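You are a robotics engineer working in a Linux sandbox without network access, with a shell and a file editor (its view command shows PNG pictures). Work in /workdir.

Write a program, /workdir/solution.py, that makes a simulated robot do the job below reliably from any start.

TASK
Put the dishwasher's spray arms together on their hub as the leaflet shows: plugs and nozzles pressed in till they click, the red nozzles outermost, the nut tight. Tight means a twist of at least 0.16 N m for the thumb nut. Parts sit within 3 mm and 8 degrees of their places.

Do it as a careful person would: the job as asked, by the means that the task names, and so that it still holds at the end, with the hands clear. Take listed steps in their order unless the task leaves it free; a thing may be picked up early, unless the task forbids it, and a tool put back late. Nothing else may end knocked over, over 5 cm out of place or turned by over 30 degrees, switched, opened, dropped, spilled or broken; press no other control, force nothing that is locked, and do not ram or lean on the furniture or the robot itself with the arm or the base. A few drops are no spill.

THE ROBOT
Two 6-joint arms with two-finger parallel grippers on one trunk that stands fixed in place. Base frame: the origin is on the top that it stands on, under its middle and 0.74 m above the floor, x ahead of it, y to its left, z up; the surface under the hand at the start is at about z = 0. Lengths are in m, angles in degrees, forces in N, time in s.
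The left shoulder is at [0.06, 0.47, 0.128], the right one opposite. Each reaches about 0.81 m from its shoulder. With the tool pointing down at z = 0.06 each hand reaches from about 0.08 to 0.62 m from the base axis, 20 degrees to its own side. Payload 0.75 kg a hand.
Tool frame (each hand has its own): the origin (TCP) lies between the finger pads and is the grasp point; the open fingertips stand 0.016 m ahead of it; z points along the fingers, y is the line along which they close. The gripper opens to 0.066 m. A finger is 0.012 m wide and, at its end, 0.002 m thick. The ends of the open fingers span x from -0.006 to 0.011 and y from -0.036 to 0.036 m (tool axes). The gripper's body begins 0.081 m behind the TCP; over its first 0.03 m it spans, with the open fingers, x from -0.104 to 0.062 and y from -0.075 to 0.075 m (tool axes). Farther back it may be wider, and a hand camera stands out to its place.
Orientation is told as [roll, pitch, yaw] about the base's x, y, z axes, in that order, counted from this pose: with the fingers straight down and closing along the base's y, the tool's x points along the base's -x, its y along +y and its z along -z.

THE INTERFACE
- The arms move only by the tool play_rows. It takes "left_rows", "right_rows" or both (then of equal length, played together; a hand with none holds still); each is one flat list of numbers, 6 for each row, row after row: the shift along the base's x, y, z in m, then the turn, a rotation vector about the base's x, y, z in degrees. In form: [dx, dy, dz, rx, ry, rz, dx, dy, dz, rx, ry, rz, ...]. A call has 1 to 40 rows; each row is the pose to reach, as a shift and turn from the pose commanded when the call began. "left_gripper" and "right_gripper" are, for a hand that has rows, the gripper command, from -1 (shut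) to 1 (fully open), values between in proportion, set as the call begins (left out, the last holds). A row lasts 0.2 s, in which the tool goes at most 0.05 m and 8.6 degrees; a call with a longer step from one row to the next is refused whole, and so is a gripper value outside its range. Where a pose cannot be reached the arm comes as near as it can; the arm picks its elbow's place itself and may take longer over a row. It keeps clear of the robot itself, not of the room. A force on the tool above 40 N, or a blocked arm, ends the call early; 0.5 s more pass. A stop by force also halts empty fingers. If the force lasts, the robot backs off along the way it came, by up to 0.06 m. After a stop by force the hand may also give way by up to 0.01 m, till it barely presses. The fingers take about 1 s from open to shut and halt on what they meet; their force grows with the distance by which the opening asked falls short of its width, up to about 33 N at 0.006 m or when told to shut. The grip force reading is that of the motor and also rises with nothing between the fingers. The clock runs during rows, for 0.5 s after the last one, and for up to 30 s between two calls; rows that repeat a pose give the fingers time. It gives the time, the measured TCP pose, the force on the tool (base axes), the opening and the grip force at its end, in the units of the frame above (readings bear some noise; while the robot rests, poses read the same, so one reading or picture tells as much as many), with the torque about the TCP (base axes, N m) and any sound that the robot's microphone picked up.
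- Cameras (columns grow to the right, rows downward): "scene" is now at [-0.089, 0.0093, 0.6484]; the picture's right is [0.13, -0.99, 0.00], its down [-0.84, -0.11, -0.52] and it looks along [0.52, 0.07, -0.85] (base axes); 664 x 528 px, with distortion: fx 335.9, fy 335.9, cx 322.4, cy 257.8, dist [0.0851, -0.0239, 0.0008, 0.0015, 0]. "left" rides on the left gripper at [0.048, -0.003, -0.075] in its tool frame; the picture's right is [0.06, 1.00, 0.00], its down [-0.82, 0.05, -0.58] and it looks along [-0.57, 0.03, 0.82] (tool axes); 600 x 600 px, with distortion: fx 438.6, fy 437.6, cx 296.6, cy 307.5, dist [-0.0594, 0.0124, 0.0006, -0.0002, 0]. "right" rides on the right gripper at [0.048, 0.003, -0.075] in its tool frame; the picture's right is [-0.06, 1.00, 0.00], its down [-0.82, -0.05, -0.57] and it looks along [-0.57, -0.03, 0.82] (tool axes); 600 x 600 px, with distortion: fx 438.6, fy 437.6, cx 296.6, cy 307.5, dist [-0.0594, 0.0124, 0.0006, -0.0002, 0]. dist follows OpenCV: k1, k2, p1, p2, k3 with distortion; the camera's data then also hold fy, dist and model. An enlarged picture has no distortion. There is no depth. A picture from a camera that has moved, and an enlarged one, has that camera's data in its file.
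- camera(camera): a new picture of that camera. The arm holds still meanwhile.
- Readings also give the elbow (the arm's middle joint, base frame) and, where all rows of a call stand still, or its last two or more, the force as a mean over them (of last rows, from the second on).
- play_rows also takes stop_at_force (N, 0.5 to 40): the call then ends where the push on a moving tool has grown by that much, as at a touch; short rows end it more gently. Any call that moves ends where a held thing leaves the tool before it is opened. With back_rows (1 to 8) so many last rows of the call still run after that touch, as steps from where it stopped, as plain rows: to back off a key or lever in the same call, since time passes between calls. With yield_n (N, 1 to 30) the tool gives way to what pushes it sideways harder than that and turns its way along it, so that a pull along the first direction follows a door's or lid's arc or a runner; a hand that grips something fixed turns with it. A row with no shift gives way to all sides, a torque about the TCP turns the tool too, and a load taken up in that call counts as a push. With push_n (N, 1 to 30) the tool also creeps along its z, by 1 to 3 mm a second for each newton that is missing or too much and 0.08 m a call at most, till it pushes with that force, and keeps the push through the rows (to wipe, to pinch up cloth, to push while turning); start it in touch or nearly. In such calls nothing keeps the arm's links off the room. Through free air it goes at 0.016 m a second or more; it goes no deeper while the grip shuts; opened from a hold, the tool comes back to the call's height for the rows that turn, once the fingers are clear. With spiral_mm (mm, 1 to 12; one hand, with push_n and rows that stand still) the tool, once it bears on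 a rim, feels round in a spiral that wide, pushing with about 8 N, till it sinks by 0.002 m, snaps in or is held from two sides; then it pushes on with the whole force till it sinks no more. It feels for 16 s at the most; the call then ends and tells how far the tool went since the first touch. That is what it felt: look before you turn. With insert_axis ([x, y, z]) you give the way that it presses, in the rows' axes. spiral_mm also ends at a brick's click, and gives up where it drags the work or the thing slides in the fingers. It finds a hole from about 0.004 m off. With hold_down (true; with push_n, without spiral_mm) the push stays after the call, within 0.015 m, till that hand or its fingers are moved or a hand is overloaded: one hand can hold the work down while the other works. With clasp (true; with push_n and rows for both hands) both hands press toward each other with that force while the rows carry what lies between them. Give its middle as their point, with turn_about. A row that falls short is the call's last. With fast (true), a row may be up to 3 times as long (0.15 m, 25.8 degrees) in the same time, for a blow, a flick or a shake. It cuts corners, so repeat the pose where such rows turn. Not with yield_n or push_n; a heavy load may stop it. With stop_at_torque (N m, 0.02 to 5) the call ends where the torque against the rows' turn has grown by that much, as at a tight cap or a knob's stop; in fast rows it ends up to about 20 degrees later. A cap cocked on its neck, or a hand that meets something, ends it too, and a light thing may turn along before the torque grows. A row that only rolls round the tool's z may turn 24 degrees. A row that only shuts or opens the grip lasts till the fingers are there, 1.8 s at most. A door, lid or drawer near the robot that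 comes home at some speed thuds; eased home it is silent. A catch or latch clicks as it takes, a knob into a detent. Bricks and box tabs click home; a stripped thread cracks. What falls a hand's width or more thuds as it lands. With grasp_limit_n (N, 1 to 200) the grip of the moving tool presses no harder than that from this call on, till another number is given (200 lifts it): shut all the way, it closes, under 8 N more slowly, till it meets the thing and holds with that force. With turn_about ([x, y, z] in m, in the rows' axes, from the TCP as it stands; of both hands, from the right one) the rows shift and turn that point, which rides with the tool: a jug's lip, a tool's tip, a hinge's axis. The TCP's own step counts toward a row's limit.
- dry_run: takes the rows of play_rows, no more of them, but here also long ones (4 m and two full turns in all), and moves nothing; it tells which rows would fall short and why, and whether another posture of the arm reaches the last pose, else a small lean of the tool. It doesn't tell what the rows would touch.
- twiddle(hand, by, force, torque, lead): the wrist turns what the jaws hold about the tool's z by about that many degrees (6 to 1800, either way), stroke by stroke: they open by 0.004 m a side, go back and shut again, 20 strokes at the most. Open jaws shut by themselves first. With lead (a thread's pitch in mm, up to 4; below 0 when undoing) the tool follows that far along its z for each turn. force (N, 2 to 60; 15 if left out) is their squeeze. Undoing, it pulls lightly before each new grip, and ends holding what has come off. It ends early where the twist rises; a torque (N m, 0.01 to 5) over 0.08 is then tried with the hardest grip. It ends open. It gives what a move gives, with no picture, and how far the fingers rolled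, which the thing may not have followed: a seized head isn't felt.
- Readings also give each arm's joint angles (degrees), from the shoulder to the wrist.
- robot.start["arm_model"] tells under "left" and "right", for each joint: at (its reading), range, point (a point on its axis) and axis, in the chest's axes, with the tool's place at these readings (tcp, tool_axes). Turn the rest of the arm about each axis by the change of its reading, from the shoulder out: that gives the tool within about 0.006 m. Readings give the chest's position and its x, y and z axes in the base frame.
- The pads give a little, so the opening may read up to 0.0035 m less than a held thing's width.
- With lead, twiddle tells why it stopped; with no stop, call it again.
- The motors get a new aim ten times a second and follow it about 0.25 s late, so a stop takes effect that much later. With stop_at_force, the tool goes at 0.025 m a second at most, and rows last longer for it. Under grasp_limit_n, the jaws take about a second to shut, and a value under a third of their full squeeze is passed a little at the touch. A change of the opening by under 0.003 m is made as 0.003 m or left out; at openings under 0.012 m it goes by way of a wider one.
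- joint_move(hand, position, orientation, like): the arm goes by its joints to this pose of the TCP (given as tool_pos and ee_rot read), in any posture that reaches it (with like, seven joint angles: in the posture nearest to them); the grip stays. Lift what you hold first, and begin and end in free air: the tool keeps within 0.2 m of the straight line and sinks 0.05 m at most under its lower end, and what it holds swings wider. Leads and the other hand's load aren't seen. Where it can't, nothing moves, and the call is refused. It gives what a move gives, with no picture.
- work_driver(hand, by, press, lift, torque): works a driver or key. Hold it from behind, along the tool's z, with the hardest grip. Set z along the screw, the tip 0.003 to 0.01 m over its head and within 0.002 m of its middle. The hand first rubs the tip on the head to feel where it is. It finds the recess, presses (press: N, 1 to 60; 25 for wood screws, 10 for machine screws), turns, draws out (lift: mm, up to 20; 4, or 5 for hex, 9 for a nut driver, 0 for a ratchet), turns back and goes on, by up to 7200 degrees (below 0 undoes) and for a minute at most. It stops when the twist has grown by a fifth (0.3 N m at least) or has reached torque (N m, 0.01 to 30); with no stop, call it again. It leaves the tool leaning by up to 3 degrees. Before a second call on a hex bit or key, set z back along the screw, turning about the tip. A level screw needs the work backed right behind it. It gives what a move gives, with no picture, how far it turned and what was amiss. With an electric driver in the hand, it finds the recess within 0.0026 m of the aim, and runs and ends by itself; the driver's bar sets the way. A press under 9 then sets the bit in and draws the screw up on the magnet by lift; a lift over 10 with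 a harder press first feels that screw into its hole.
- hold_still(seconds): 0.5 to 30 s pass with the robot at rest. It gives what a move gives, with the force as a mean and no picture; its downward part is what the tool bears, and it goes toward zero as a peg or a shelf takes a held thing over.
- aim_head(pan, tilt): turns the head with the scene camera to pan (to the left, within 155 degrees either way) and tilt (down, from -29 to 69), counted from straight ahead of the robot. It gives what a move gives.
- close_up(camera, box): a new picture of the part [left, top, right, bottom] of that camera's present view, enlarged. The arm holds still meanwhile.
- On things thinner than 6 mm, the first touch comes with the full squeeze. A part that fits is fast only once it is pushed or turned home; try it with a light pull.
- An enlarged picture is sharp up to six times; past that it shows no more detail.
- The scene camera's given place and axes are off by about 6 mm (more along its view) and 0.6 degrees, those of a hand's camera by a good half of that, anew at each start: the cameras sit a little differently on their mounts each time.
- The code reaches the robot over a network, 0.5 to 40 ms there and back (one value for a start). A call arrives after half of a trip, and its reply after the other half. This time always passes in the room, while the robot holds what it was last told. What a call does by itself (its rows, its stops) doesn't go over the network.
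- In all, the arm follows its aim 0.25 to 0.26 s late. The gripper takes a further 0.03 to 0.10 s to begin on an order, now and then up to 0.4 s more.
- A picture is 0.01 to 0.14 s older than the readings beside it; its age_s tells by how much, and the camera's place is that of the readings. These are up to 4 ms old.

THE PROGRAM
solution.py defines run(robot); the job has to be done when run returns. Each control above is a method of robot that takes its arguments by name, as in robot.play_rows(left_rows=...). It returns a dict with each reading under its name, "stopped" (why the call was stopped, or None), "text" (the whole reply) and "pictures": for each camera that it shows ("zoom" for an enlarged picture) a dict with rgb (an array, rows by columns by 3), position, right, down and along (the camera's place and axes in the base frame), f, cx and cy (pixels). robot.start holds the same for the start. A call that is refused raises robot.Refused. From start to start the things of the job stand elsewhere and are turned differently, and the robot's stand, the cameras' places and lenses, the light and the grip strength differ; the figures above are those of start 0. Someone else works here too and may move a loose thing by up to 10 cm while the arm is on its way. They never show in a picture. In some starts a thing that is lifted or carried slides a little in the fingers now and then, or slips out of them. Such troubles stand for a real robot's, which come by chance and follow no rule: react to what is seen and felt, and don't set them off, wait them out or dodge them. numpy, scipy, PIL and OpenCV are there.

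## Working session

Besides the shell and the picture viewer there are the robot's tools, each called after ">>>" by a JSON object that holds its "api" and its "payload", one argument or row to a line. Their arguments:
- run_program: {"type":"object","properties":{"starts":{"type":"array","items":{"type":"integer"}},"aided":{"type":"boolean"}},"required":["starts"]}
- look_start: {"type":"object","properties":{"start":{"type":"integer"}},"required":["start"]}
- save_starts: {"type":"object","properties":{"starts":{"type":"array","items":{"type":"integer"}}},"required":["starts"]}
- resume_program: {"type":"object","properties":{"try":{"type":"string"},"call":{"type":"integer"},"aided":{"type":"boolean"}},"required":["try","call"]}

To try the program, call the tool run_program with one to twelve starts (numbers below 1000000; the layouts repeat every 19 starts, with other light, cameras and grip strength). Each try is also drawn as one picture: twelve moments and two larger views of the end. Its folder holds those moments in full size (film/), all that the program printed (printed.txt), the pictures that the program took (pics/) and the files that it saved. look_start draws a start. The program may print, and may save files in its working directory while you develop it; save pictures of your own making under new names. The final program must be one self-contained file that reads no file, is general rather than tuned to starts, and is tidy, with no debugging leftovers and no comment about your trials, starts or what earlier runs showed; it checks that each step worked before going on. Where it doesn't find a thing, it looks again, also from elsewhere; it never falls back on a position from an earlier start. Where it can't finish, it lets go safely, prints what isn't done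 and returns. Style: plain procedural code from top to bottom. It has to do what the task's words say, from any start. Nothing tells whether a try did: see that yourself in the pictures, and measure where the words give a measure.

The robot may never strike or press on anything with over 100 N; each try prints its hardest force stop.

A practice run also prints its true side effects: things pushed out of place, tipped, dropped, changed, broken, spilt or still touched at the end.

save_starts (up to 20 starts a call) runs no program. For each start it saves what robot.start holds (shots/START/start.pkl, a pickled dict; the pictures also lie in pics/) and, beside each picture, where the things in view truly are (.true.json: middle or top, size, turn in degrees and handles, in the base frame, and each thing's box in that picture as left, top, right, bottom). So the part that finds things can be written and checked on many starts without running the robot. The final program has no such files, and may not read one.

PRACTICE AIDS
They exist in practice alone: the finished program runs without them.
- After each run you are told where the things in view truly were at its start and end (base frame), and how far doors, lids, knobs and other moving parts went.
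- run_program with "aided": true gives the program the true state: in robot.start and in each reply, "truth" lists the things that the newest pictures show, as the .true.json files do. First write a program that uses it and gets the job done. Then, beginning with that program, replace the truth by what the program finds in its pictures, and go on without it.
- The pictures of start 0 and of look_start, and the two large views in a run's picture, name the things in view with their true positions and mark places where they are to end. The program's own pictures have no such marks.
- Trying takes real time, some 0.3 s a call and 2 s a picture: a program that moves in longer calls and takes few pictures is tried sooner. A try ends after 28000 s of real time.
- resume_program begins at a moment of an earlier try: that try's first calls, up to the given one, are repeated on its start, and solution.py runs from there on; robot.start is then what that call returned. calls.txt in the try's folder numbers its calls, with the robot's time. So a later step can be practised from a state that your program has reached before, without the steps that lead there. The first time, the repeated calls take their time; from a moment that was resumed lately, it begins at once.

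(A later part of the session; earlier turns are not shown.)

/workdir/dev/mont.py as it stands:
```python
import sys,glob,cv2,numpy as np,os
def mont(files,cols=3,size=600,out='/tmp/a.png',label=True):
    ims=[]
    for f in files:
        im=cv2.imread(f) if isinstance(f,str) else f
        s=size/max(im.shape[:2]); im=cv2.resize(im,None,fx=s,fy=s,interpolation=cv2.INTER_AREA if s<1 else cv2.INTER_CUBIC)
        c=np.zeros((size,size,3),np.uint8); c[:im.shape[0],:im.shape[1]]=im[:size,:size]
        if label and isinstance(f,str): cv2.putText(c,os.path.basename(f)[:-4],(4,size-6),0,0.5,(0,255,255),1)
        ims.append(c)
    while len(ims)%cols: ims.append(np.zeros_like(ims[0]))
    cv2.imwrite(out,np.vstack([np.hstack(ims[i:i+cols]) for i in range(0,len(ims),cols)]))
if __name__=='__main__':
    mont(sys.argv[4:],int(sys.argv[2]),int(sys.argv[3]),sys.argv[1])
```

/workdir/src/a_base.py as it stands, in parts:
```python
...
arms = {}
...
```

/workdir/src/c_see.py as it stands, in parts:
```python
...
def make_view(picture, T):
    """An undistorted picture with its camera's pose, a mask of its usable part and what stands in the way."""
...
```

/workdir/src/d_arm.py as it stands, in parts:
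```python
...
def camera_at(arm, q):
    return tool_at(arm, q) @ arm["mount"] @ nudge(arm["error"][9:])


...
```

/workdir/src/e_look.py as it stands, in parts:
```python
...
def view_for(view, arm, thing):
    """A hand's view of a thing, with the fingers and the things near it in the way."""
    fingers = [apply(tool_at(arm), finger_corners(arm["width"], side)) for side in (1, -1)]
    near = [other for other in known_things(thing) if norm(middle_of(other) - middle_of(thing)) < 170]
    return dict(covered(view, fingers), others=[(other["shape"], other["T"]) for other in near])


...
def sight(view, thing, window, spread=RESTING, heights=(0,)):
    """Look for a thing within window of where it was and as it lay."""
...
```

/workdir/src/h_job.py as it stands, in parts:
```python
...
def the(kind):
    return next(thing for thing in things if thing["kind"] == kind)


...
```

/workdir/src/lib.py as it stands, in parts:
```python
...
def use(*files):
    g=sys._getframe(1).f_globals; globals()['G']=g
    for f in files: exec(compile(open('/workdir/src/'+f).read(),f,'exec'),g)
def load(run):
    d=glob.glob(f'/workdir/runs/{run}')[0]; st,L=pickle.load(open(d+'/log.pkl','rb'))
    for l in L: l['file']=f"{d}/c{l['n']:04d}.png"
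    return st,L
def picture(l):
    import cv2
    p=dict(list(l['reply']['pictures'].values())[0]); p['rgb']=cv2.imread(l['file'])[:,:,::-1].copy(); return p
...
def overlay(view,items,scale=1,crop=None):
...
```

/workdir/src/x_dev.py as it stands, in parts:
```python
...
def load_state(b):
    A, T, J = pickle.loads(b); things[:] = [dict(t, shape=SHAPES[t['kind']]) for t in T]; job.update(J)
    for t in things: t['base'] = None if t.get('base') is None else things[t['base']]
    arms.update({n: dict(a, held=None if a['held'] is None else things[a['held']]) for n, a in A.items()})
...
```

```bash
cd /workdir/src; cat e_look.py f_plan.py
```

```text
# ---------------------------------------------------------------- finding the parts

PARTS = ["hub", "wide arm", "narrow arm", "ring", "spacer", "nut"] + 2 * ["plug"] + 2 * ["red nozzle"] + 4 * ["white nozzle"]
ZONES = {"left": ((110, 60), (560, 580)), "middle": ((110, -250), (560, 250)), "right": ((110, -620), (560, -80))}
TRAY_FLOOR = 4.75
RESTING = [5, 5, 0.5, 0.4, 0.4, 3]


def photo(arm):
    picture = job["robot"].camera(camera=arm["name"])["pictures"][arm["name"]]
    return make_view(picture, camera_at(arm, arm["q"]))


def known_things(*but):
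    return [thing for thing in things if thing["T"] is not None and all(thing is not other for other in but)]


def middle_of(thing):
    return apply(thing["T"], [0, 0, thing["shape"]["grip"]])


def view_for(view, arm, thing):
    """A hand's view of a thing, with the fingers and the things near it in the way."""
    fingers = [apply(tool_at(arm), finger_corners(arm["width"], side)) for side in (1, -1)]
    near = [other for other in known_things(thing) if norm(middle_of(other) - middle_of(thing)) < 170]
    return dict(covered(view, fingers), others=[(other["shape"], other["T"]) for other in near])


def spun(T, shape, angles):
    """The pose turned about the upright line through the shape's middle."""
    middle = apply(T, [0, 0, shape["grip"]])
    return [pose(middle, turn(z=angle)) @ pose(-middle) @ T for angle in angles]


def tumbles_of(shape):
    """The other ways in which a small part can rest on the origin: on its side or on its head."""
    lying = pose((0, 0, shape["radius"]), turn(y=90)) @ pose((0, 0, -shape["grip"]))
    head_down = [] if shape.get("reversible") else [pose((0, 0, shape["height"]), turn(y=180))]
    return spun(lying, shape, range(0, 360, 15)) + head_down


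def lowest_point(shape, T):
    return T[2, 3] + min(0, shape["height"] * T[2, 2]) - shape["radius"] * norm(T[:2, 2])


def grounded(view, shape, T):
    """The pose slid along the line of sight until it rests on the tray or the table, whichever shows round it."""
    around = circle(shape["radius"] + 4, count=24) + apply(T, [0, 0, shape["grip"]]) * [1, 1, 0] + [0, 0, 3]
    pixels = project(view, around)
    seen = ~hidden_by(shape, apply(inv(T), around), apply(inv(T), view["T"][:3, 3]), 1) & (sample(view["free"], pixels) > 0)
    floor = TRAY_FLOOR * (sample(colour_mask(view, "blue"), pixels[seen]).sum() > 0.6 * seen.sum())
    ray = apply(T, [0, 0, shape["grip"]]) - view["T"][:3, 3]
    return pose(ray / ray[2] * (floor - lowest_point(shape, T))) @ T


def best_match(view, shape, hits, spread, reaches):
    results = [dict(fit(view, shape, T, spread, reaches), guess=T, score=score) for score, T in hits]
    return max(results, key=lambda result: result["share"] + result["score"], default=dict(share=0.0, score=0.0))


def scan(view, thing, low, high):
    """The best match for a loose thing between these corners of the table, however it lies."""
    shape = thing["shape"]
    view = covered(view, [apply(other["T"], solid) for other in known_things(thing) for solid in other["shape"]["solids"]])
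    places = grid(low, high, shape["step"]) + [0, 0, 3]
    if "boss" in shape:
        hits = [hit for _, T in search(view, shape["boss"], [np.eye(4)], places, 4)
                for hit in search(view, shape, spun(T, shape, np.arange(-90, 90, 1.5)), grid((-2, -2), (2, 2), 2))]
    else:
        hits = search(view, shape, [np.eye(4)], places, 3)
        if thing["kind"] != "hub" and max([0] + [score for score, _ in hits]) < 0.33:
            hits += search(view, shape, tumbles_of(shape), places, 3)
    return dict(best_match(view, shape, hits, [3, 3, 3, 2, 2, 2], (3, 2, 2)), view=view)


def scene_views():
    """With the arms out of the way, enlarged pictures of the table's left, middle and right."""
    robot, views = job["robot"], {}
    for arm in arms.values():
        park(arm)
    picture = robot.camera(camera="scene")["pictures"]["scene"]
    whole = make_view(picture, camera_pose(picture))
    for name, (low, high) in ZONES.items():
        pixels = project(whole, np.array([[x, y, 20] for x, y in (low, high, (low[0], high[1]), (high[0], low[1]))]))
        box = np.clip([pixels.min(0), pixels.max(0)], 0, np.array(whole["free"].shape[::-1]) - 1)
        zoom = robot.close_up(camera="scene", box=box.ravel().astype(int).tolist())["pictures"]["zoom"]
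        views[name] = make_view(zoom, camera_pose(zoom))
    return whole, views


def find_trays(view):
    """The outlines of the two biggest blue patches in the middle of the table, the right one first."""
    places = grid((130, -620), (580, 620), 4) + [0, 0, 8]
    blue = sample(colour_mask(view, "tray"), project(view, places)).reshape(len(np.unique(places[:, 1])), -1)
    patches = cv2.findContours(cv2.morphologyEx(blue.astype(np.uint8), cv2.MORPH_OPEN, np.ones((2, 2))),
                               cv2.RETR_EXTERNAL, cv2.CHAIN_APPROX_SIMPLE)[0]
    boxes = [cv2.boxPoints(cv2.minAreaRect(patch)) * 4 + [130, -620] for patch in sorted(patches, key=cv2.contourArea)[-2:]]
    return sorted(boxes, key=lambda box: box[:, 1].mean())


def survey(wanted, views):
    """Find these things in the scene camera's views."""
    for thing in wanted:
        thing["T"] = None
    for thing in wanted:
        for zone in (thing["shape"]["zone"], "middle"):
            match = scan(views[zone], thing, *ZONES[zone])
            if match["share"] > 0.5 and match["score"] > 0.15:
                thing.update(T=grounded(match["view"], thing["shape"], match["guess"]), doubt=8)
                break


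def sight(view, thing, window, spread=RESTING, heights=(0,)):
    """Look for a thing within window of where it was and as it lay."""
    shape, T = thing["shape"], thing["T"]
    if tilt_of(T) < 20:
        shape = shape.get("head", shape)
    angles = np.arange(-6, 6.1, 1.5) if "boss" in shape else (-12, 0, 12) if 45 < tilt_of(T) < 135 else (0,)
    rests = [raised(rest, height) for rest in spun(T, shape, angles) for height in heights]
    hits = search(view, shape, rests, grid((-window, -window), (window, window), shape["step"]), 2)
    return best_match(view, shape, hits, spread, (16, 12, 8, 5, 3, 2) if len(heights) > 1 else (8, 5, 3, 2))


# ---------------------------------------------------------------- learning where the hands truly are

ERROR_SPREAD = np.array([1, 0.7, 0.7, 2, 2, 2, 8, 8, 3, 4, 4, 4, 0.4, 0.4, 0.4])
HUB_VIEWS = [(10, 0, 0, 18), (25, 20, 60, 12), (10, -15, 105, 22), (35, 0, 0, 10), (25, -20, -60, 22), (10, 15, -105, 14)]
TRAY_VIEWS = [(5, -12, -70, 15), (-5, 0, 0, 15), (10, 12, 70, 15)]


def viewpoint(arm, target, lean, side, roll, below, distance=290):
    """A pose that shows the camera the target, leaning further out if it has to."""
    for extra in range(0, 50, 5):
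        axes = turn(z=bearing_of(arm, target)) @ turn(x=side) @ turn(y=-lean - extra) @ turn(z=roll) @ DOWN
        T = pose(target - axes @ (arm["mount"][:3, 3] + distance * turn(y=-below)[:, 2]), axes)
        T = raised(T, max(TRAVEL_HEIGHT + 15 - apply(T, TIP)[2], 0))
        if reachable(arm, T, 45):
            break
    return T


def sighting(view, shape, match):
    """What a match says of the shape's pose as the camera sees it, and how firmly."""
    seen = inv(view["T"]) @ match["T"] @ pose((0, 0, shape["grip"]))
    noise = inv(match["weight"] + 1e-6 * np.eye(6)) + np.diag([0.15, 0.15, 0.15, 0.1, 0.1, 0.1]) ** 2
    noise[:3, :3] += np.outer(inv(seen)[:3, 3], inv(seen)[:3, 3]) * (0.1 / shape["radius"]) ** 2
    return inv(seen), np.linalg.cholesky(inv(noise)).T


def sight_fingers(view, arm):
    """Match the fingers, first to the outline of what is black and then to the picture itself."""
    shape, spread = finger_shape(arm["width"]), [4, 4, 4, 0.3, 0.3, 0.3]
    black = np.dstack([cv2.GaussianBlur(200 * (view["rgb"].max(2) < 70).astype(np.float32), (0, 0), 1)] * 3)
    rough = fit(dict(view, soft=black), shape, tool_at(arm), spread, (40, 30, 20, 12, 8, 5, 3))
    match = fit(view, shape, rough["T"], spread, (2, 2))
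    return [sighting(view, shape, match)] if match["share"] > 0.8 else []


def solve_errors(arm, marks, looks, fingers):
    """Fit the arm's errors and the places of the marks to all sightings; gives each sighting's misfit."""
    def misfits(numbers):
        arm["error"] = numbers[:15]
        for mark, (x, y, angle) in zip(marks, numbers[15:].reshape(-1, 3)):
            mark["T"] = pose((x, y, 0)) @ spun(mark["first"], mark["shape"], [angle])[0]
        middles = [mark["T"] @ pose((0, 0, mark["shape"]["grip"])) for mark in marks]
        rows = [firmness @ change_of(back @ inv(arm["mount"] @ nudge(numbers[9:15]))) for back, firmness in fingers]
        for q, sightings in looks:
            camera = inv(camera_at(arm, q))
            rows += [firmness @ change_of(back @ camera @ middles[k]) for k, back, firmness in sightings]
        return np.concatenate([*rows, numbers / spreads])

    spreads = np.r_[ERROR_SPREAD, np.ravel([(mark["doubt"], mark["doubt"], 5) for mark in marks])]
    start = np.r_[arm["error"], np.ravel([(*(middle_of(mark) - middle_of(dict(mark, T=mark["first"])))[:2], 0) for mark in marks])]
    result = least_squares(misfits, start, x_scale=spreads, loss="soft_l1", f_scale=2, ftol=1e-3, max_nfev=25)
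    return norm(misfits(result.x)[:-len(spreads)].reshape(-1, 6), axis=1)


def calibrate(arm):
    """Look at the fingers, the hub and the arm's own tray from several sides and fit the arm's errors to that."""
    marks = [thing for thing in known_things() if thing["shape"]["zone"] in ("middle", arm["name"])]
    for mark in marks:
        mark["first"] = mark["T"]
    looks, fingers = [], []
    for number, angles in enumerate(HUB_VIEWS + TRAY_VIEWS):
        wanted = [0] if number < len(HUB_VIEWS) else range(1, len(marks))
        target = np.mean([middle_of(marks[k]) for k in wanted], axis=0) + [0, 0, 20]
        travel(arm, viewpoint(arm, target, *angles), opening=FULL_OPENING if number < len(HUB_VIEWS) else 40)
        view = photo(arm)
        fingers += sight_fingers(view, arm)
        looks.append((arm["q"], []))
        for k in wanted:
            window, heights = (50, range(-32, 33, 8)) if number < 2 else (20, (-8, 0, 8))
            match = sight(view_for(view, arm, marks[k]), marks[k], window, [10, 10, 10, 3, 3, 3], heights)
            if match["share"] > 0.55 and match["count"] > 40:
                looks[-1][1].append((k, *sighting(view, marks[k]["shape"], match)))
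            elif k == 0:
                return False
        misfits = solve_errors(arm, marks, looks, fingers)
    agreed = misfits < 6
    at_hub = agreed[len(fingers):][:len(HUB_VIEWS)]
    for mark in marks:
        mark["doubt"] = 1
    job["misfits"] = misfits
    return len(fingers) > 2 and at_hub.sum() >= len(HUB_VIEWS) - 1 and agreed.sum() > len(fingers) + len(HUB_VIEWS) + 3


# ---------------------------------------------------------------- choosing how to hold and where to go

BODY = np.array([[-104, -75, -200], [66, 75, -81]])
CAMERA = np.array([[25, -25, -100], [72, 25, -62]])
FINGER_TIP = np.array([[-1.7, 0], [8.4, 1.8]])
FINGER_ROOT = np.array([[-25, 0], [21, 31.5]])
LEANS = (0, 12, 24, 35, -12, -24)
NO_ROOM = 20


def corners_of(box):
    return np.array(np.meshgrid(*box.T)).reshape(3, -1).T


def fixtures(trays):
    """Points on the trays' rims and on the robot's post and bases, and fences beyond the trays."""
    right, left = trays
    points = [along_line(np.r_[a, 12], np.r_[b, 12])[0] for tray in trays for a, b in zip(tray, np.roll(tray, 1, 0))]
    for z in range(10, 330, 20):
        points.append(circle(50, z))
        points += [circle(100 if z < 40 else 70, z, 24) + arm["shoulder"] * [1, 1, 0] for arm in arms.values() if z < 180]
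        points.append(grid((left[:, 0].max() + 30 + 0.3 * z, left[:, 1].min() - 40), (left[:, 0].max() + 30 + 0.3 * z, 600), 25) + [0, 0, z])
        for y in max(585, left[:, 1].max() + 30), min(-585, right[:, 1].min() - 180):
            points.append(grid((100, y), (600, y), 25) + [0, 0, z])
    for z in (20, 50, 80, 120):
        points.append(grid((330, right[:, 1].min() - 200), (600, right[:, 1].min() - 10 - 0.2 * z), 25) + [0, 0, z])
    return np.vstack(points)


def surroundings(place, *but):
    points = np.vstack([job["fixtures"], *[apply(thing["T"], thing["shape"]["points"][::2]) for thing in known_things(*but)]])
    return points[norm(points[:, :2] - place[:2], axis=1) < 260]


def gap_to(points, low, high):
    return norm(np.maximum(np.maximum(low - points, points - high), 0), axis=1).min(initial=100)


def pose_cost(arm, T, points, width, opening):
    """How awkward a pose of the tool is: out of easy reach, or tight among the points round it."""
    if not (reachable(arm, T) and reachable(arm, raised(T, TRAVEL_HEIGHT - apply(T, TIP)[2]), 28)):
        return np.inf
    q, local = joints_for(arm, T), apply(inv(T), points)
    body = min(gap_to(local, *BODY), gap_to(local, *CAMERA), apply(T, corners_of(BODY))[:, 2].min() - TRAY_FLOOR)
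    back = np.clip((TIP[2] - local[:, 2]) / 66, 0, 1)[:, None, None]
    low, high = (FINGER_TIP + (FINGER_ROOT - FINGER_TIP) * back + [[0, width / 2], [0, opening / 2]]).transpose(1, 0, 2)
    local[:, 1] = np.abs(local[:, 1])
    fingers = gap_to(local, np.c_[low, np.full(len(low), -81)], np.c_[high, np.full(len(low), TIP[2])])
    tight = 0.3 * max(4 - fingers, 0) ** 2 + 0.12 * max(14 - body, 0) ** 2
    awkward = abs(q[5]) / 90 + max(62 - q[2], 0) / 10 + max(45 - q[4], 0) / 15 + max(abs(q[3]) - 45, 0) / 15
    return tight + awkward + (1 + T[2, 2]) * 6 + abs(T[2, 1]) * 4


def widths_of(thing):
    """The width that the fingers close on, and how wide they open round it."""
    width = 2 * thing["shape"]["radius"]
    return width, min(width + (9 if width < 20 else 14), FULL_OPENING)


def grips(thing):
    """Poses of the tool in which its pads lie flat on the sides of a thing."""
    shape, T = thing["shape"], thing["T"]
    low = T[2, 3] + shape["tips"] if tilt_of(T) < 45 else lowest_point(shape, T) + 2
    if 45 < tilt_of(T) < 135:
        ways = [(heading(T[:3, 2]) + yaw, lean, side) for yaw in (0, 180) for lean in (*LEANS, -36, 50) for side in (0, 15, -15)]
    else:
        yaws = (0, 180) if "boss" in shape else range(0, 360, 15)
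        ways = [(heading(T[:3, 0]) + yaw, lean, 0) for yaw in yaws for lean in (*LEANS, -36, 50)]
    for yaw, lean, side in ways:
        axes = turn(z=yaw) @ turn(x=side) @ turn(y=-lean) @ DOWN
        room = middle_of(thing)[2] - low - abs(axes[2, :2]) @ [5, widths_of(thing)[1] / 2]
        depth = np.clip(room / -axes[2, 2], 1, 12)
        yield pose(middle_of(thing), axes) @ pose((0 if thing["kind"] == "nut" else -TIP[0], 0, depth - TIP[2]))


def best_goal(arm, thing, hold, goals):
    """Of goals, each a pose of the thing and a price, the one that suits this hold best: its cost and pose."""
    best, points = (np.inf, None), surroundings(goals[0][0][:3, 3], thing)
    for goal, price, upright_hand in goals:
        T = goal @ inv(hold)
        if price < best[0] and T[2, 2] < (-0.997 if upright_hand else -0.5):
            best = min(best, (price + pose_cost(arm, T, points, *widths_of(thing)), goal), key=lambda pair: pair[0])
    return best


def best_grip(arm, thing, goals):
    """The best grip on a thing from which one of the goals can be reached, or None."""
    points = surroundings(middle_of(thing), thing)
    costed = sorted(((pose_cost(arm, T, points, *widths_of(thing)), T) for T in grips(thing)), key=lambda pair: pair[0])
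    best, onward = (2 * NO_ROOM, None), {}
    for cost, T in costed:
        if cost >= min(best[0], NO_ROOM):
            break
        hold = inv(T) @ thing["T"]
        slant = tuple(np.round(10 * hold[:3, 2])) + (round(hold[1, 1]) * ("boss" in thing["shape"]),)
        if slant not in onward:
            onward[slant] = best_goal(arm, thing, hold, goals)[0]
        if onward[slant] < NO_ROOM:
            best = min(best, (cost + onward[slant], T), key=lambda pair: pair[0])
    return best[1]


def all_round(T, price=0.0, upright_hand=False):
    """Goals that leave a round part's turn about its own axis free."""
    return [(T @ pose(axes=turn(z=angle)), price, upright_hand) for angle in range(0, 360, 15)]
```

```bash
cd /workdir/src; cat g_hands.py h_job.py x_dev.py x_main.py lib.py
```

```text
# ---------------------------------------------------------------- picking and placing

IN_HAND = [1, 0.3, 0.7, 1, 2, 1]


def shift_thing(thing, T):
    """Note a thing's new pose; what is fitted to it goes along."""
    change = T @ inv(thing["T"])
    thing["T"] = T
    for other in things:
        if other["base"] is thing:
            shift_thing(other, change @ other["T"])


def look(arm):
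    """A picture from a hand; what the hand holds is measured in it and noted where it now is."""
    view, thing = photo(arm), arm["held"]
    if thing:
        thing["T"] = tool_at(arm) @ arm["hold"]
        measure_hold(arm, view_for(view, arm, thing))
        thing["T"] = tool_at(arm) @ arm["hold"]
    return view


def measure_hold(arm, view):
    thing = arm["held"]
    shape = thing["shape"]
    if abs(arm["width"] - arm["closed_on"]) > 4:
        arm["held"], thing["T"] = None, None
        raise Trouble(f"the {thing['kind']} slipped out of the fingers")
    match = fit(view, shape, thing["T"], [2, 2, 2, 2, 2, 2], (12, 8, 5, 3, 2))
    print("   hold", change_of(inv(tool_at(arm)) @ match["T"] @ inv(arm["hold"])), round(match["share"], 2), match["count"])
    if match["share"] > 0.5:
        arm["hold"] = inv(tool_at(arm)) @ match["T"]


def spot(arm, thing, window=20, view=None):
    """Find a resting thing in a hand's picture near where it was."""
    view = view_for(view or look(arm), arm, thing)
    match = sight(view, thing, window)
    if match["share"] < 0.55 or match["count"] < 40:
        raise Trouble(f"the {thing['kind']} is not where it was")
    print("   spot", thing["kind"], (match["T"] - thing["T"])[:3, 3], change_of(match["T"] @ inv(thing["T"]))[3:], round(match["share"], 2), match["count"])
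    moved = norm(middle_of(dict(thing, T=match["T"])) - middle_of(thing))
    shift_thing(thing, match["T"])
    return moved


def settle(arm, goal, point=TIP, within=0.4):
    """Move until the readings put this point of the tool over its goal."""
    for _ in range(5):
        move(arm, goal, stride=12, point=point)
        miss = apply(tool_at(arm), point) - apply(goal, point)
        if norm(miss[:2]) < within and abs(miss[2]) < 1.5:
            break
    print("   settle", _, miss)


def backed_off(T, distance):
    """A grip's pose drawn back as steeply as the space between its fingers allows."""
    up = np.array([0, 0, 1]) - T[2, 1] * T[:3, 1]
    return pose(distance * up / norm(up)) @ T


def relax(arm):
    """Stop pushing, without moving."""
    drive(arm, [arm["q"]] * 2, touching=True)


def take(arm, thing, grip):
    """Pick a thing up with this grip, looking at it twice on the way down."""
    hold = inv(grip) @ thing["T"]
    width, opening = widths_of(thing)
    travel(arm, backed_off(grip, 60), opening=min(opening + 25, FULL_OPENING))
    spot(arm, thing, 25)
    move(arm, backed_off(thing["T"] @ inv(hold), 24), stride=25)
    spot(arm, thing, 8)
    grip = thing["T"] @ inv(hold)
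    set_fingers(arm, opening)
    settle(arm, backed_off(grip, 16), within=0.8)
    move(arm, grip, stride=8, touching=True)
    print("   at grip", apply(inv(grip) @ tool_at(arm), TIP) - TIP)
    set_fingers(arm, 0)
    print("   width", arm["width"], width, apply(inv(grip) @ tool_at(arm), TIP) - TIP)
    if not -4.5 < arm["width"] - width < 2:
        set_fingers(arm, opening)
        raise Trouble(f"the fingers did not close on the {thing['kind']}")
    hold = inv(tool_at(arm)) @ thing["T"]
    hold[1, 3] -= apply(hold, [0, 0, thing["shape"]["grip"]])[1]
    arm.update(held=thing, hold=hold, closed_on=arm["width"])
    move(arm, raised(tool_at(arm), 30), stride=12)
    print("   lifted: bias", arm["bias"])


def let_go(arm, rise):
    thing = arm["held"]
    thing["T"], arm["held"] = tool_at(arm) @ arm["hold"], None
    relax(arm)
    set_fingers(arm, widths_of(thing)[1])
    move(arm, backed_off(tool_at(arm), rise), stride=25)


def lower(arm, goal, push, stride=10, point=TIP):
    """Go down to the goal and bear on it with this force."""
    path = [joints_for(arm, T) for T in between(arm, tool_at(arm), spare_small_moves(arm, goal, point), stride)]
    forces = [0] * len(path) + list(np.linspace(0, push, 4)[1:]) + [push]
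    return drive(arm, path + [path[-1]] * 4, push=np.outer(forces, [0, 0, -1]), touching=True)


def bring_over(arm, base, seat, entry, goals_for):
    """Carry the held part over its seat on base and line it up there, its foot just above the entry."""
    thing = arm["held"]
    cost, goal = best_goal(arm, thing, arm["hold"], goals_for(base["T"] @ seat))
    if cost >= NO_ROOM:
        raise Trouble(f"no way to bring the {thing['kind']} to its place")
    seat = inv(base["T"]) @ goal
    travel(arm, raised(goal, entry + 28) @ inv(arm["hold"]))
    spot(arm, base, 15)
    move(arm, raised(base["T"] @ seat, entry + 12) @ inv(arm["hold"]), stride=12, point=arm["hold"][:3, 3])
    spot(arm, base, 5)
    goal = base["T"] @ seat
    settle(arm, raised(goal, entry + 4) @ inv(arm["hold"]), arm["hold"][:3, 3])
    return goal


def above_seat(arm, goal):
    return (inv(goal) @ tool_at(arm) @ arm["hold"])[:3, 3]


# ---------------------------------------------------------------- the job

def the(kind):
    return next(thing for thing in things if thing["kind"] == kind)


def place_for_hub(hub):
    """The nearest place to slide the hub to where both hands work on it with ease."""
    here = hub["T"][:3, 3]
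    points = surroundings(here, *[thing for thing in things if thing["fitted"]])
    points = points[points[:, 2] < 40, :2]
    least = min(norm(points - here[:2], axis=1).min() - 1, 85)
    best = (np.inf, here)
    for place in [here * [1, 1, 0], *grid((250, -160), (340, 100), 10)]:
        way = np.linspace(here[:2], place[:2], 8)
        reach = {name: norm(place[:2] - arm["shoulder"][:2]) for name, arm in arms.items()}
        cost = max(reach["right"] - 485, 0) + max(reach["left"] - 560, 0) + 0.15 * norm(place - here)
        if cost < best[0] and norm(points - way[:, None], axis=2).min() > least:
            best = (cost, place)
    return best[1]


def slide_hub(hub, place):
    """Take the spindle low down and drag the hub to this place."""
    way = (place - hub["T"][:3, 3]) * [1, 1, 0]
    low = max(thing["T"][2, 3] + thing["shape"].get("seat", thing["shape"]["height"]) for thing in things if thing["fitted"])
    points, options = surroundings(place, hub), []
    for arm in arms.values():
        for yaw in range(0, 360, 15):
            for lean in (15, 25, 35):
                T = tool_pose(hub["T"][:3, 3] + [0, 0, low + 14], yaw, lean) @ pose((0, 0, 6))
                cost = sum(pose_cost(arm, pose(shift) @ T, points, 14, 40) for shift in (0 * way, way))
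                options.append((cost + 8 * (1 - (T[:3, 1] @ way / norm(way)) ** 2), arm, T))
    cost, arm, grip = min(options, key=lambda option: option[0])
    if cost > 2 * NO_ROOM:
        raise Trouble("the hub is out of reach")
    hold = inv(grip) @ hub["T"]
    travel(arm, raised(grip, 175 - apply(grip, TIP)[2]), opening=FULL_OPENING)
    spot(arm, hub, 20)
    move(arm, hub["T"] @ inv(hold), stride=25, opening=40)
    set_fingers(arm, 0)
    print("   spindle", arm["name"], arm["width"])
    if not 9 < arm["width"] < 17:
        raise Trouble("the fingers did not close on the spindle")
    start, hold = tool_at(arm), inv(tool_at(arm)) @ hub["T"]
    way, drag = (place - hub["T"][:3, 3]) * [1, 1, 0], 5.0
    count = int(norm(way) / 25) + 1
    for part in np.arange(1, count + 1) / count:
        goal = pose(part * way) @ start
        path = [joints_for(arm, T) for T in between(arm, tool_at(arm), goal, 10)]
        drive(arm, path, push=np.tile(drag * way / norm(way), (len(path), 1)), touching=True)
        lag = (apply(goal, TIP) - apply(tool_at(arm), TIP)) @ way / norm(way)
        print("   drag", drag, lag, change_of(inv(goal) @ tool_at(arm)))
        drag = np.clip(drag + 0.3 * lag, 0, 16)
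    relax(arm)
    shift_thing(hub, pose(((tool_at(arm) @ hold) - hub["T"])[:3, 3] * [1, 1, 0]) @ hub["T"])
    set_fingers(arm, FULL_OPENING)
    move(arm, raised(tool_at(arm), TRAVEL_HEIGHT - apply(tool_at(arm), TIP)[2]))
    spot(arm, hub, 20)
    park(arm)


def goals_on_spindle(thing):
    """A spray arm goes on across the right arm's line of reach, which brings both its ends within that reach."""
    def goals(T):
        across = bearing_of(arms["right"], T[:3, 3]) + 90
        return [(goal, (wrap(heading(goal[:3, 0]) - across, 180) / 12) ** 2 * ("boss" in thing["shape"]), thing["kind"] == "nut")
                for goal, _, _ in all_round(T)]
    return goals


def fetch(arm, thing, goals):
    grip = best_grip(arm, thing, goals)
    if grip is None:
        raise Trouble(f"no grip on the {thing['kind']}")
    take(arm, thing, grip)


def stack(thing, height):
    """Slide a part down the spindle to this height."""
    arm, hub, seat = arms["left"], the("hub"), pose((0, 0, height))
    fetch(arm, thing, goals_on_spindle(thing)(hub["T"] @ seat))
    goal = bring_over(arm, hub, seat, 145 - height, goals_on_spindle(thing))
    lower(arm, goal @ inv(arm["hold"]), 3, point=arm["hold"][:3, 3])
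    print("   above seat", above_seat(arm, goal))
    let_go(arm, 170 - height)
    thing.update(T=goal, base=hub, fitted=True)


def push_in(thing, base, offset):
    """Stand a plug or nozzle in the hole at this offset along a spray arm and press it home."""
    arm, shape = arms["right"], thing["shape"]
    seat = pose((offset, 0, base["shape"]["top"] - shape["stem"]))
    fetch(arm, thing, all_round(base["T"] @ seat))
    goal = bring_over(arm, base, seat, shape["stem"], all_round)
    for push in (0, 3, 6):
        reply = lower(arm, raised(goal, 2) @ inv(arm["hold"]), push, 4, arm["hold"][:3, 3])
        print("   push", push, above_seat(arm, goal), reply["right_contact_force"])
    let_go(arm, 35)
    thing.update(base=base)
    spot(arm, base, 5)
    m = fit(view_for(photo(arm), arm, thing), shape["head"], base["T"] @ seat @ pose((0, 0, 2)), [.3, .3, 4, 1, 1, 1], (12, 8, 5, 3, 2))
    print("   stands", change_of(inv(base["T"] @ seat) @ m["T"]), m["share"])
    thing["T"] = m["T"]
    top = apply(thing["T"], [0, 0, shape["height"]])
    points = surroundings(top, thing)
    poses = [tool_pose(top, yaw, lean) @ pose((-4 * np.sign(lean), 0, 0)) for yaw in range(0, 360, 15) for lean in (0, 12, 24)]
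    T = min(poses, key=lambda T: pose_cost(arm, T, points, 0, 0))
    move(arm, raised(T, 15), opening=0)
    settle(arm, raised(T, 5), within=0.7)
    lower(arm, T, 3, 4)
    q = arm["q"]
    for push in (8, 12, 16, 20, 24, 28, 32):
        reply = drive(arm, [q] * 4, push=np.outer(push + np.array([-3, -1.5, 0, 0]), [0, 0, -1]), touching=True)
        print("   press", push, apply(tool_at(arm), TIP) - apply(T, TIP), reply["right_contact_force"], reply.get("sound"))
        if "click" in reply["text"]:
            break
    drive(arm, [q] * 4, push=np.outer(push * np.array([0.6, 0.3, 0, 0]), [0, 0, -1]), touching=True)
    move(arm, raised(T, 30), stride=15)
    thing.update(T=base["T"] @ seat, fitted=True)


def get_ready(robot):
    job["robot"] = robot
    arms.update({name: set_up_arm(name, robot.start) for name in ("left", "right")})
    things[:] = [dict(kind=kind, shape=SHAPES[kind], T=None, base=None, fitted=kind == "hub") for kind in PARTS]
    take_readings(robot.start)
    for arm in arms.values():
        take_command(arm)
    robot.aim_head(pan=0, tilt=56)
    for arm in arms.values():
        for attempt in range(3):
            if attempt or arm["name"] == "left":
                whole, views = scene_views()
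                survey(things, views)
                job["fixtures"] = fixtures(find_trays(whole))
            if calibrate(arm):
                break
        park(arm)


# ---- development only
import pickle, time, os
np.set_printoptions(precision=2, suppress=True, linewidth=200)
def dump_state():
    idx = lambda t: None if t is None else [k for k, o in enumerate(things) if o is t][0]
    return pickle.dumps(({n: dict(a, held=idx(a['held'])) for n, a in arms.items()}, [{k: idx(v) if k == 'base' else v for k, v in t.items() if k != 'shape'} for t in things], {k: v for k, v in job.items() if k != 'robot'}))
def load_state(b):
    A, T, J = pickle.loads(b); things[:] = [dict(t, shape=SHAPES[t['kind']]) for t in T]; job.update(J)
    for t in things: t['base'] = None if t.get('base') is None else things[t['base']]
    arms.update({n: dict(a, held=None if a['held'] is None else things[a['held']]) for n, a in A.items()})
class Spy:
    def __init__(s, robot):
        s.r = robot; s.start = robot.start; s.Refused = robot.Refused; s.n = 0; s.t0 = time.time(); s.t = robot.start.get('t'); s.truth = robot.start.get('truth'); s.log = []
    def __getattr__(s, name):
        def call(**kw):
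            r = getattr(s.r, name)(**kw); s.n += 1; s.t = r.get('t', s.t)
            if r.get('truth'): s.truth = r['truth']
            d = {k: v for k, v in r.items() if k != 'pictures'}
            if r.get('pictures'):
                d['pictures'] = {}
                for c, p in r['pictures'].items():
                    d['pictures'][c] = {k: v for k, v in p.items() if k != 'rgb'}
                    cv2.imwrite(f'c{s.n:04d}.png', p['rgb'][:, :, ::-1], [cv2.IMWRITE_PNG_COMPRESSION, 1])
            s.log.append(dict(n=s.n, call=name, kw=kw, reply=d, tag=job.get('tag'), state=dump_state() if r.get('pictures') else None))
            if r.get('stopped'): print(f'  [{s.n}] STOP', r['stopped'])
            snd = [l for l in r.get('text', '').split('\n') if 'sound' in l.lower() or 'heard' in l.lower()]
            if snd: print(f'  [{s.n}]', snd)
            return r
        return call
    def save(s):
        st = {k: v for k, v in s.start.items() if k != 'pictures'}; st['pictures'] = {c: {k: v for k, v in p.items() if k != 'rgb'} for c, p in s.start.get('pictures', {}).items()}
        pickle.dump((st, s.log), open('log.pkl', 'wb'))
        print('calls', s.n, 'sim', s.t, 'real', round(time.time() - s.t0))

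def checkpoint(name):
    r = job['robot']; job['t'] = r.t; job['n'] = r.n + job.get('n0', 0); open(f'cp_{name}.pkl', 'wb').write(dump_state()); print(f'== {name}: call {r.n + job.get("n0", 0)} t {r.t}')
def restore(robot):
    """on a resumed try, load the checkpoint whose joint readings match"""
    import glob
    if robot.start['t'] < 1: return None
    for f in sorted(glob.glob('/workdir/runs/*/cp_*.pkl'), key=os.path.getmtime, reverse=True):
        A = pickle.load(open(f, 'rb'))[0]
        if all(np.abs(inverse(a, read_pose(robot.start, n)) - a['q']).max() < 0.25 for n, a in A.items()) and abs(pickle.load(open(f, 'rb'))[2].get('t', -9) - robot.start['t']) < 3:
            load_state(open(f, 'rb').read()); job['robot'] = robot; job['n0'] = job['n']; print('restored', f); return os.path.basename(f)[3:-4]
    raise Exception('no checkpoint')
def run(robot):
    robot = Spy(robot); at = restore(robot)
    plugs = lambda: [t for t in things if t['kind'] == 'plug']
    steps = [('ready', lambda: get_ready(robot)),
             ('hub', lambda: slide_hub(the('hub'), place_for_hub(the('hub')))),
             ('ring', lambda: stack(the('ring'), 49)),
             ('wide', lambda: (stack(the('wide arm'), 58), park(arms['left']))),
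             ('plug1', lambda: push_in(plugs()[0], the('wide arm'), 118)),
             ('plug2', lambda: (push_in(plugs()[1], the('wide arm'), -118), park(arms['right']))),
             ('spacer', lambda: stack(the('spacer'), 86)),
             ('narrow', lambda: (stack(the('narrow arm'), 106), park(arms['left']))),
             ]
    try:
        for name, step in steps:
            if at:
                at = None if at == name else at
                continue
            step(); checkpoint(name)
    except Trouble as e:
        print('TROUBLE', e)
    finally:
        robot.save()
import glob,pickle,sys,os
def use(*files):
    g=sys._getframe(1).f_globals; globals()['G']=g
    for f in files: exec(compile(open('/workdir/src/'+f).read(),f,'exec'),g)
def load(run):
    d=glob.glob(f'/workdir/runs/{run}')[0]; st,L=pickle.load(open(d+'/log.pkl','rb'))
    for l in L: l['file']=f"{d}/c{l['n']:04d}.png"
    return st,L
def picture(l):
    import cv2
    p=dict(list(l['reply']['pictures'].values())[0]); p['rgb']=cv2.imread(l['file'])[:,:,::-1].copy(); return p
sys.path.append('/workdir/dev')
from mont import mont
def overlay(view,items,scale=1,crop=None):
    import cv2,numpy as np
    g=G
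    im=cv2.resize(view['rgb'][:,:,::-1],None,fx=scale,fy=scale,interpolation=cv2.INTER_CUBIC); allu=[]
    for it in items:
        P,U,N=g['outline'](view,*it); ok=g['sample'](view['free'],U)>0
        if not ok.any(): continue
        o,s=g['edges_across'](view,U[ok],N[ok],2); good=((s>0)&(abs(o)<1.2)).any(1); allu.append(U[ok])
        for u,k in zip(U[ok],good): cv2.circle(im,tuple(int(v) for v in np.round(((u+.5)*scale-.5)*16)),16,(0,255,0) if k else (255,0,255),-1,cv2.LINE_AA,4)
    if crop and allu:
        u=np.vstack(allu)*scale; c=(u.min(0)+u.max(0))/2; h=(u.max(0)-u.min(0)).max()/2*crop
        im=im[int(max(0,c[1]-h)):int(c[1]+h),int(max(0,c[0]-h)):int(c[0]+h)]
    return im
NAME={'spray arm hub':'hub','bearing ring':'ring','wide wash arm':'wide arm','spacer bush':'spacer','narrow rinse arm':'narrow arm','flush plug':'plug','white nozzle':'white nozzle','red nozzle':'red nozzle','thumb nut':'nut'}
def fit_dims(build,d,sig,V,spread,rounds=(6,4,3,2,2,2),minshare=0.45):
    import numpy as np
    from scipy.spatial import cKDTree
    g=G; d=np.array(d,float)+1e-3; d0=d.copy(); n=len(d); V=[[v,T] for v,T in V]
    for reach in rounds:
        sh=build(d); shs=[build(d+1e-3*e) for e in np.eye(n)]; H=np.diag(1/np.square(sig)); b=H@(d0-d); shares=[]
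        for it in V:
            v=it[0]; f=g['fit'](v,sh,it[1],spread,reaches=(reach+2,reach,2)); T=it[1]=f['T']; shares.append(f['share'])
            if f['share']<minshare: continue
            P,U,N=g['outline'](v,sh,T); ok=g['sample'](v['free'],U)>0; P,U,N=P[ok],U[ok],N[ok]; J=[]
            for s in shs:
                P2,U2,_=g['outline'](v,s,T); dist,j=cKDTree(P2).query(P); J.append(((U2[j]-U)*N).sum(1)/1e-3*(dist<0.01))
            for e in np.eye(6): J.append(((g['project'](v,g['apply'](T@g['nudge'](e*1e-3),P))-U)*N).sum(1)/1e-3)
            J=np.array(J).T; o,s=g['edges_across'](v,U,N,reach); w=max(reach/2.5,.7); votes=s*np.exp(-.5*(o/w)**2); k=votes.argmax(1); r=np.arange(len(k))
            W=J.T*votes[r,k]; A=W@J; A[n:,n:]+=np.diag(1/np.square(spread)); c=W@o[r,k]; K=A[:n,n:]@np.linalg.inv(A[n:,n:])
            H=H+A[:n,:n]-K@A[n:,:n]; b=b+c[:n]-K@c[n:]
        d=d+np.linalg.solve(H,b)*1.3; print(d,'share',np.mean(shares).round(2))
    print('sd',np.sqrt(np.diag(np.linalg.inv(H))))
    return d,V
def tracks(run):
    """(name, commanded joint path, q before, q after, log entry) for each play_rows call"""
    import numpy as np
    from scipy.spatial.transform import Rotation
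    g=G; st,L=load(run); A=pickle.loads([l for l in L if l['state']][0]['state'])[0]; aim={}; out=[]; prev=st
    for l in L:
        r=l['reply']
        if l['call']=='joint_move': aim[l['kw']['hand']]=g['pose'](1000*np.array(l['kw']['position']),Rotation.from_euler('xyz',l['kw']['orientation'],degrees=True).as_matrix()@g['DOWN'])
        if l['call']=='play_rows':
            for n in A:
                if n+'_rows' in l['kw']:
                    R=np.reshape(l['kw'][n+'_rows'],(-1,6)); Ts=[aim[n]]+[g['pose'](aim[n][:3,3]+1000*x[:3],g['turn'](*x[3:])@aim[n][:3,:3]) for x in R]
                    out.append((n,np.array([g['inverse'](A[n],T) for T in Ts]),g['inverse'](A[n],g['read_pose'](prev,n)),g['inverse'](A[n],g['read_pose'](r,n)),l,A[n]))
                    aim[n]=g['read_pose'](r,n) if r['stopped'] else Ts[-1]
        if 'left_tool_pos' in r: prev=r
    return out
```

```bash
cd /workdir; ls runs; ls runs/013_start0 | head -80; cat runs/013_start0/printed.txt; cat runs/013_start8/printed.txt; cat dev/mont.py
```

```text
002_start6
003_start6
004_start6
005_start6
006_start1
007_start1
008_start0
009_start0
010_start0
010_start12
010_start14
010_start8
011_start0
012_start0
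012_start13
012_start6
013_start0
013_start8
c0006.png
c0007.png
c0008.png
c0009.png
c0011.png
c0013.png
c0016.png
c0017.png
c0018.png
c0019.png
c0021.png
c0023.png
c0026.png
c0027.png
c0028.png
c0029.png
c0031.png
c0033.png
c0036.png
c0038.png
c0040.png
c0042.png
c0044.png
c0046.png
c0048.png
c0050.png
c0052.png
c0055.png
c0067.png
c0070.png
c0072.png
c0083.png
calls.txt
cp_hub.pkl
cp_ready.pkl
film
film.png
log.pkl
pics
printed.txt
solution.py
== ready: call 53 t 92.1
   spot hub [ 6.11 -5.36 -0.55] [0.39 0.08 0.  ] 0.84 317
   spindle left 13.700000000000001
   drag 5.0 4.244024171229536 [-0.29  4.54  3.44  0.78  1.11 -1.61]
   drag 6.273207251368861 -0.8430748937758237 [ 1.93 -0.23  3.14  1.85  1.21 -2.19]
   drag 6.020284783236114 -5.470236858855624 [ 3.9  -4.88  2.52  1.89  1.51 -1.66]
   drag 4.379213725579428 1.7766621526495483 [ 2.27  2.09  3.05  0.93  1.19 -1.51]
   drag 4.9122123713742925 3.5841385786061677 [-0.72  3.91  3.66  0.85  1.38 -1.84]
   drag 5.987453944956143 0.7851666451094382 [-0.27  1.3   3.76  1.53  1.35 -1.9 ]
   spot hub [-2.85  4.58 -1.04] [0.12 0.11 0.  ] 0.89 304
== hub: call 68 t 116.8
   spot ring [ 8.76 -5.19  2.04] [-0.78 -0.31 -0.  ] 0.99 101
   spot ring [ 0.13  0.86 -0.34] [ 0.01 -0.22  0.  ] 0.98 109
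   settle 4 [ 1.04 -1.34  1.38]
   at grip [ 1.44 -0.67  0.77]
   width 45.6 47.8 [ 1.84 -0.87  0.93]
   lifted: bias [ 0.15 -0.04  0.01 -0.29  0.05  0.29]
   hold [ 0.44 -0.21 -0.12 -0.13 -0.08  0.06] 0.96 79
TROUBLE the hub is not where it was
calls 83 sim 137.9 real 143
== ready: call 65 t 110.7
   spot hub [-0.09 -0.01 -0.21] [-0.04  0.    0.  ] 0.91 347
   spindle right 0.8
TROUBLE the fingers did not close on the spindle
calls 69 sim 118.3 real 120
import sys,glob,cv2,numpy as np,os
def mont(files,cols=3,size=600,out='/tmp/a.png',label=True):
    ims=[]
    for f in files:
        im=cv2.imread(f) if isinstance(f,str) else f
        s=size/max(im.shape[:2]); im=cv2.resize(im,None,fx=s,fy=s,interpolation=cv2.INTER_AREA if s<1 else cv2.INTER_CUBIC)
        c=np.zeros((size,size,3),np.uint8); c[:im.shape[0],:im.shape[1]]=im[:size,:size]
        if label and isinstance(f,str): cv2.putText(c,os.path.basename(f)[:-4],(4,size-6),0,0.5,(0,255,255),1)
        ims.append(c)
    while len(ims)%cols: ims.append(np.zeros_like(ims[0]))
    cv2.imwrite(out,np.vstack([np.hstack(ims[i:i+cols]) for i in range(0,len(ims),cols)]))
if __name__=='__main__':
    mont(sys.argv[4:],int(sys.argv[2]),int(sys.argv[3]),sys.argv[1])
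```

```bash
cd /workdir; ls runs/013_start8 | tr '\n' ' '; cat > /tmp/t.py <<'E'
import sys; sys.path.insert(0,'/workdir/src')
from lib import *
use('a_base.py','b_shapes.py','c_see.py','d_arm.py','e_look.py','f_plan.py','g_hands.py','h_job.py','x_dev.py')
ims=[]
for run,ns in (('013_start0',(11,13,83)),('013_start8',None)):
    st,L=load(run)
    if ns is None: ns=[l['n'] for l in L if l['call']=='camera' and l['kw']['camera']!='scene'][:3]
    for n in ns:
        l=L[n-1]; load_state(l['state']); arm=arms[l['kw']['camera']]
        v=make_view(picture(l),camera_at(arm,arm['q'])); hub=the('hub')
        vv=view_for(v,arm,hub)
        if n<30: m=sight(vv,hub,50,[10,10,10,3,3,3],range(-32,33,8))
        else: m=sight(vv,hub,15)
        print(run,n,arm['name'],m['share'],m['count'],m['score'],(m['T']-hub['T'])[:3,3])
        ims.append(overlay(vv,[(hub['shape'],m['T'])]))
mont(ims,3,600)
E
python3 /tmp/t.py
```

```text
c0006.png c0007.png c0008.png c0009.png c0011.png c0013.png c0015.png c0017.png c0019.png c0021.png c0023.png c0025.png c0027.png c0030.png c0032.png c0034.png c0036.png c0039.png c0040.png c0041.png c0042.png c0044.png c0046.png c0048.png c0050.png c0053.png c0054.png c0055.png c0056.png c0058.png c0060.png c0062.png c0064.png c0067.png calls.txt cp_ready.pkl film film.png log.pkl pics printed.txt solution.py 013_start0 11 left 0.8525121555915721 526 0.2985806167125702 [4.75 2.76 2.98]Traceback (most recent call last):
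  File "/tmp/t.py", line 14, in <module>
    print(run,n,arm['name'],m['share'],m['count'],m['score'],(m['T']-hub['T'])[:3,3])
                                       ~^^^^^^^^^
KeyError: 'count'
```

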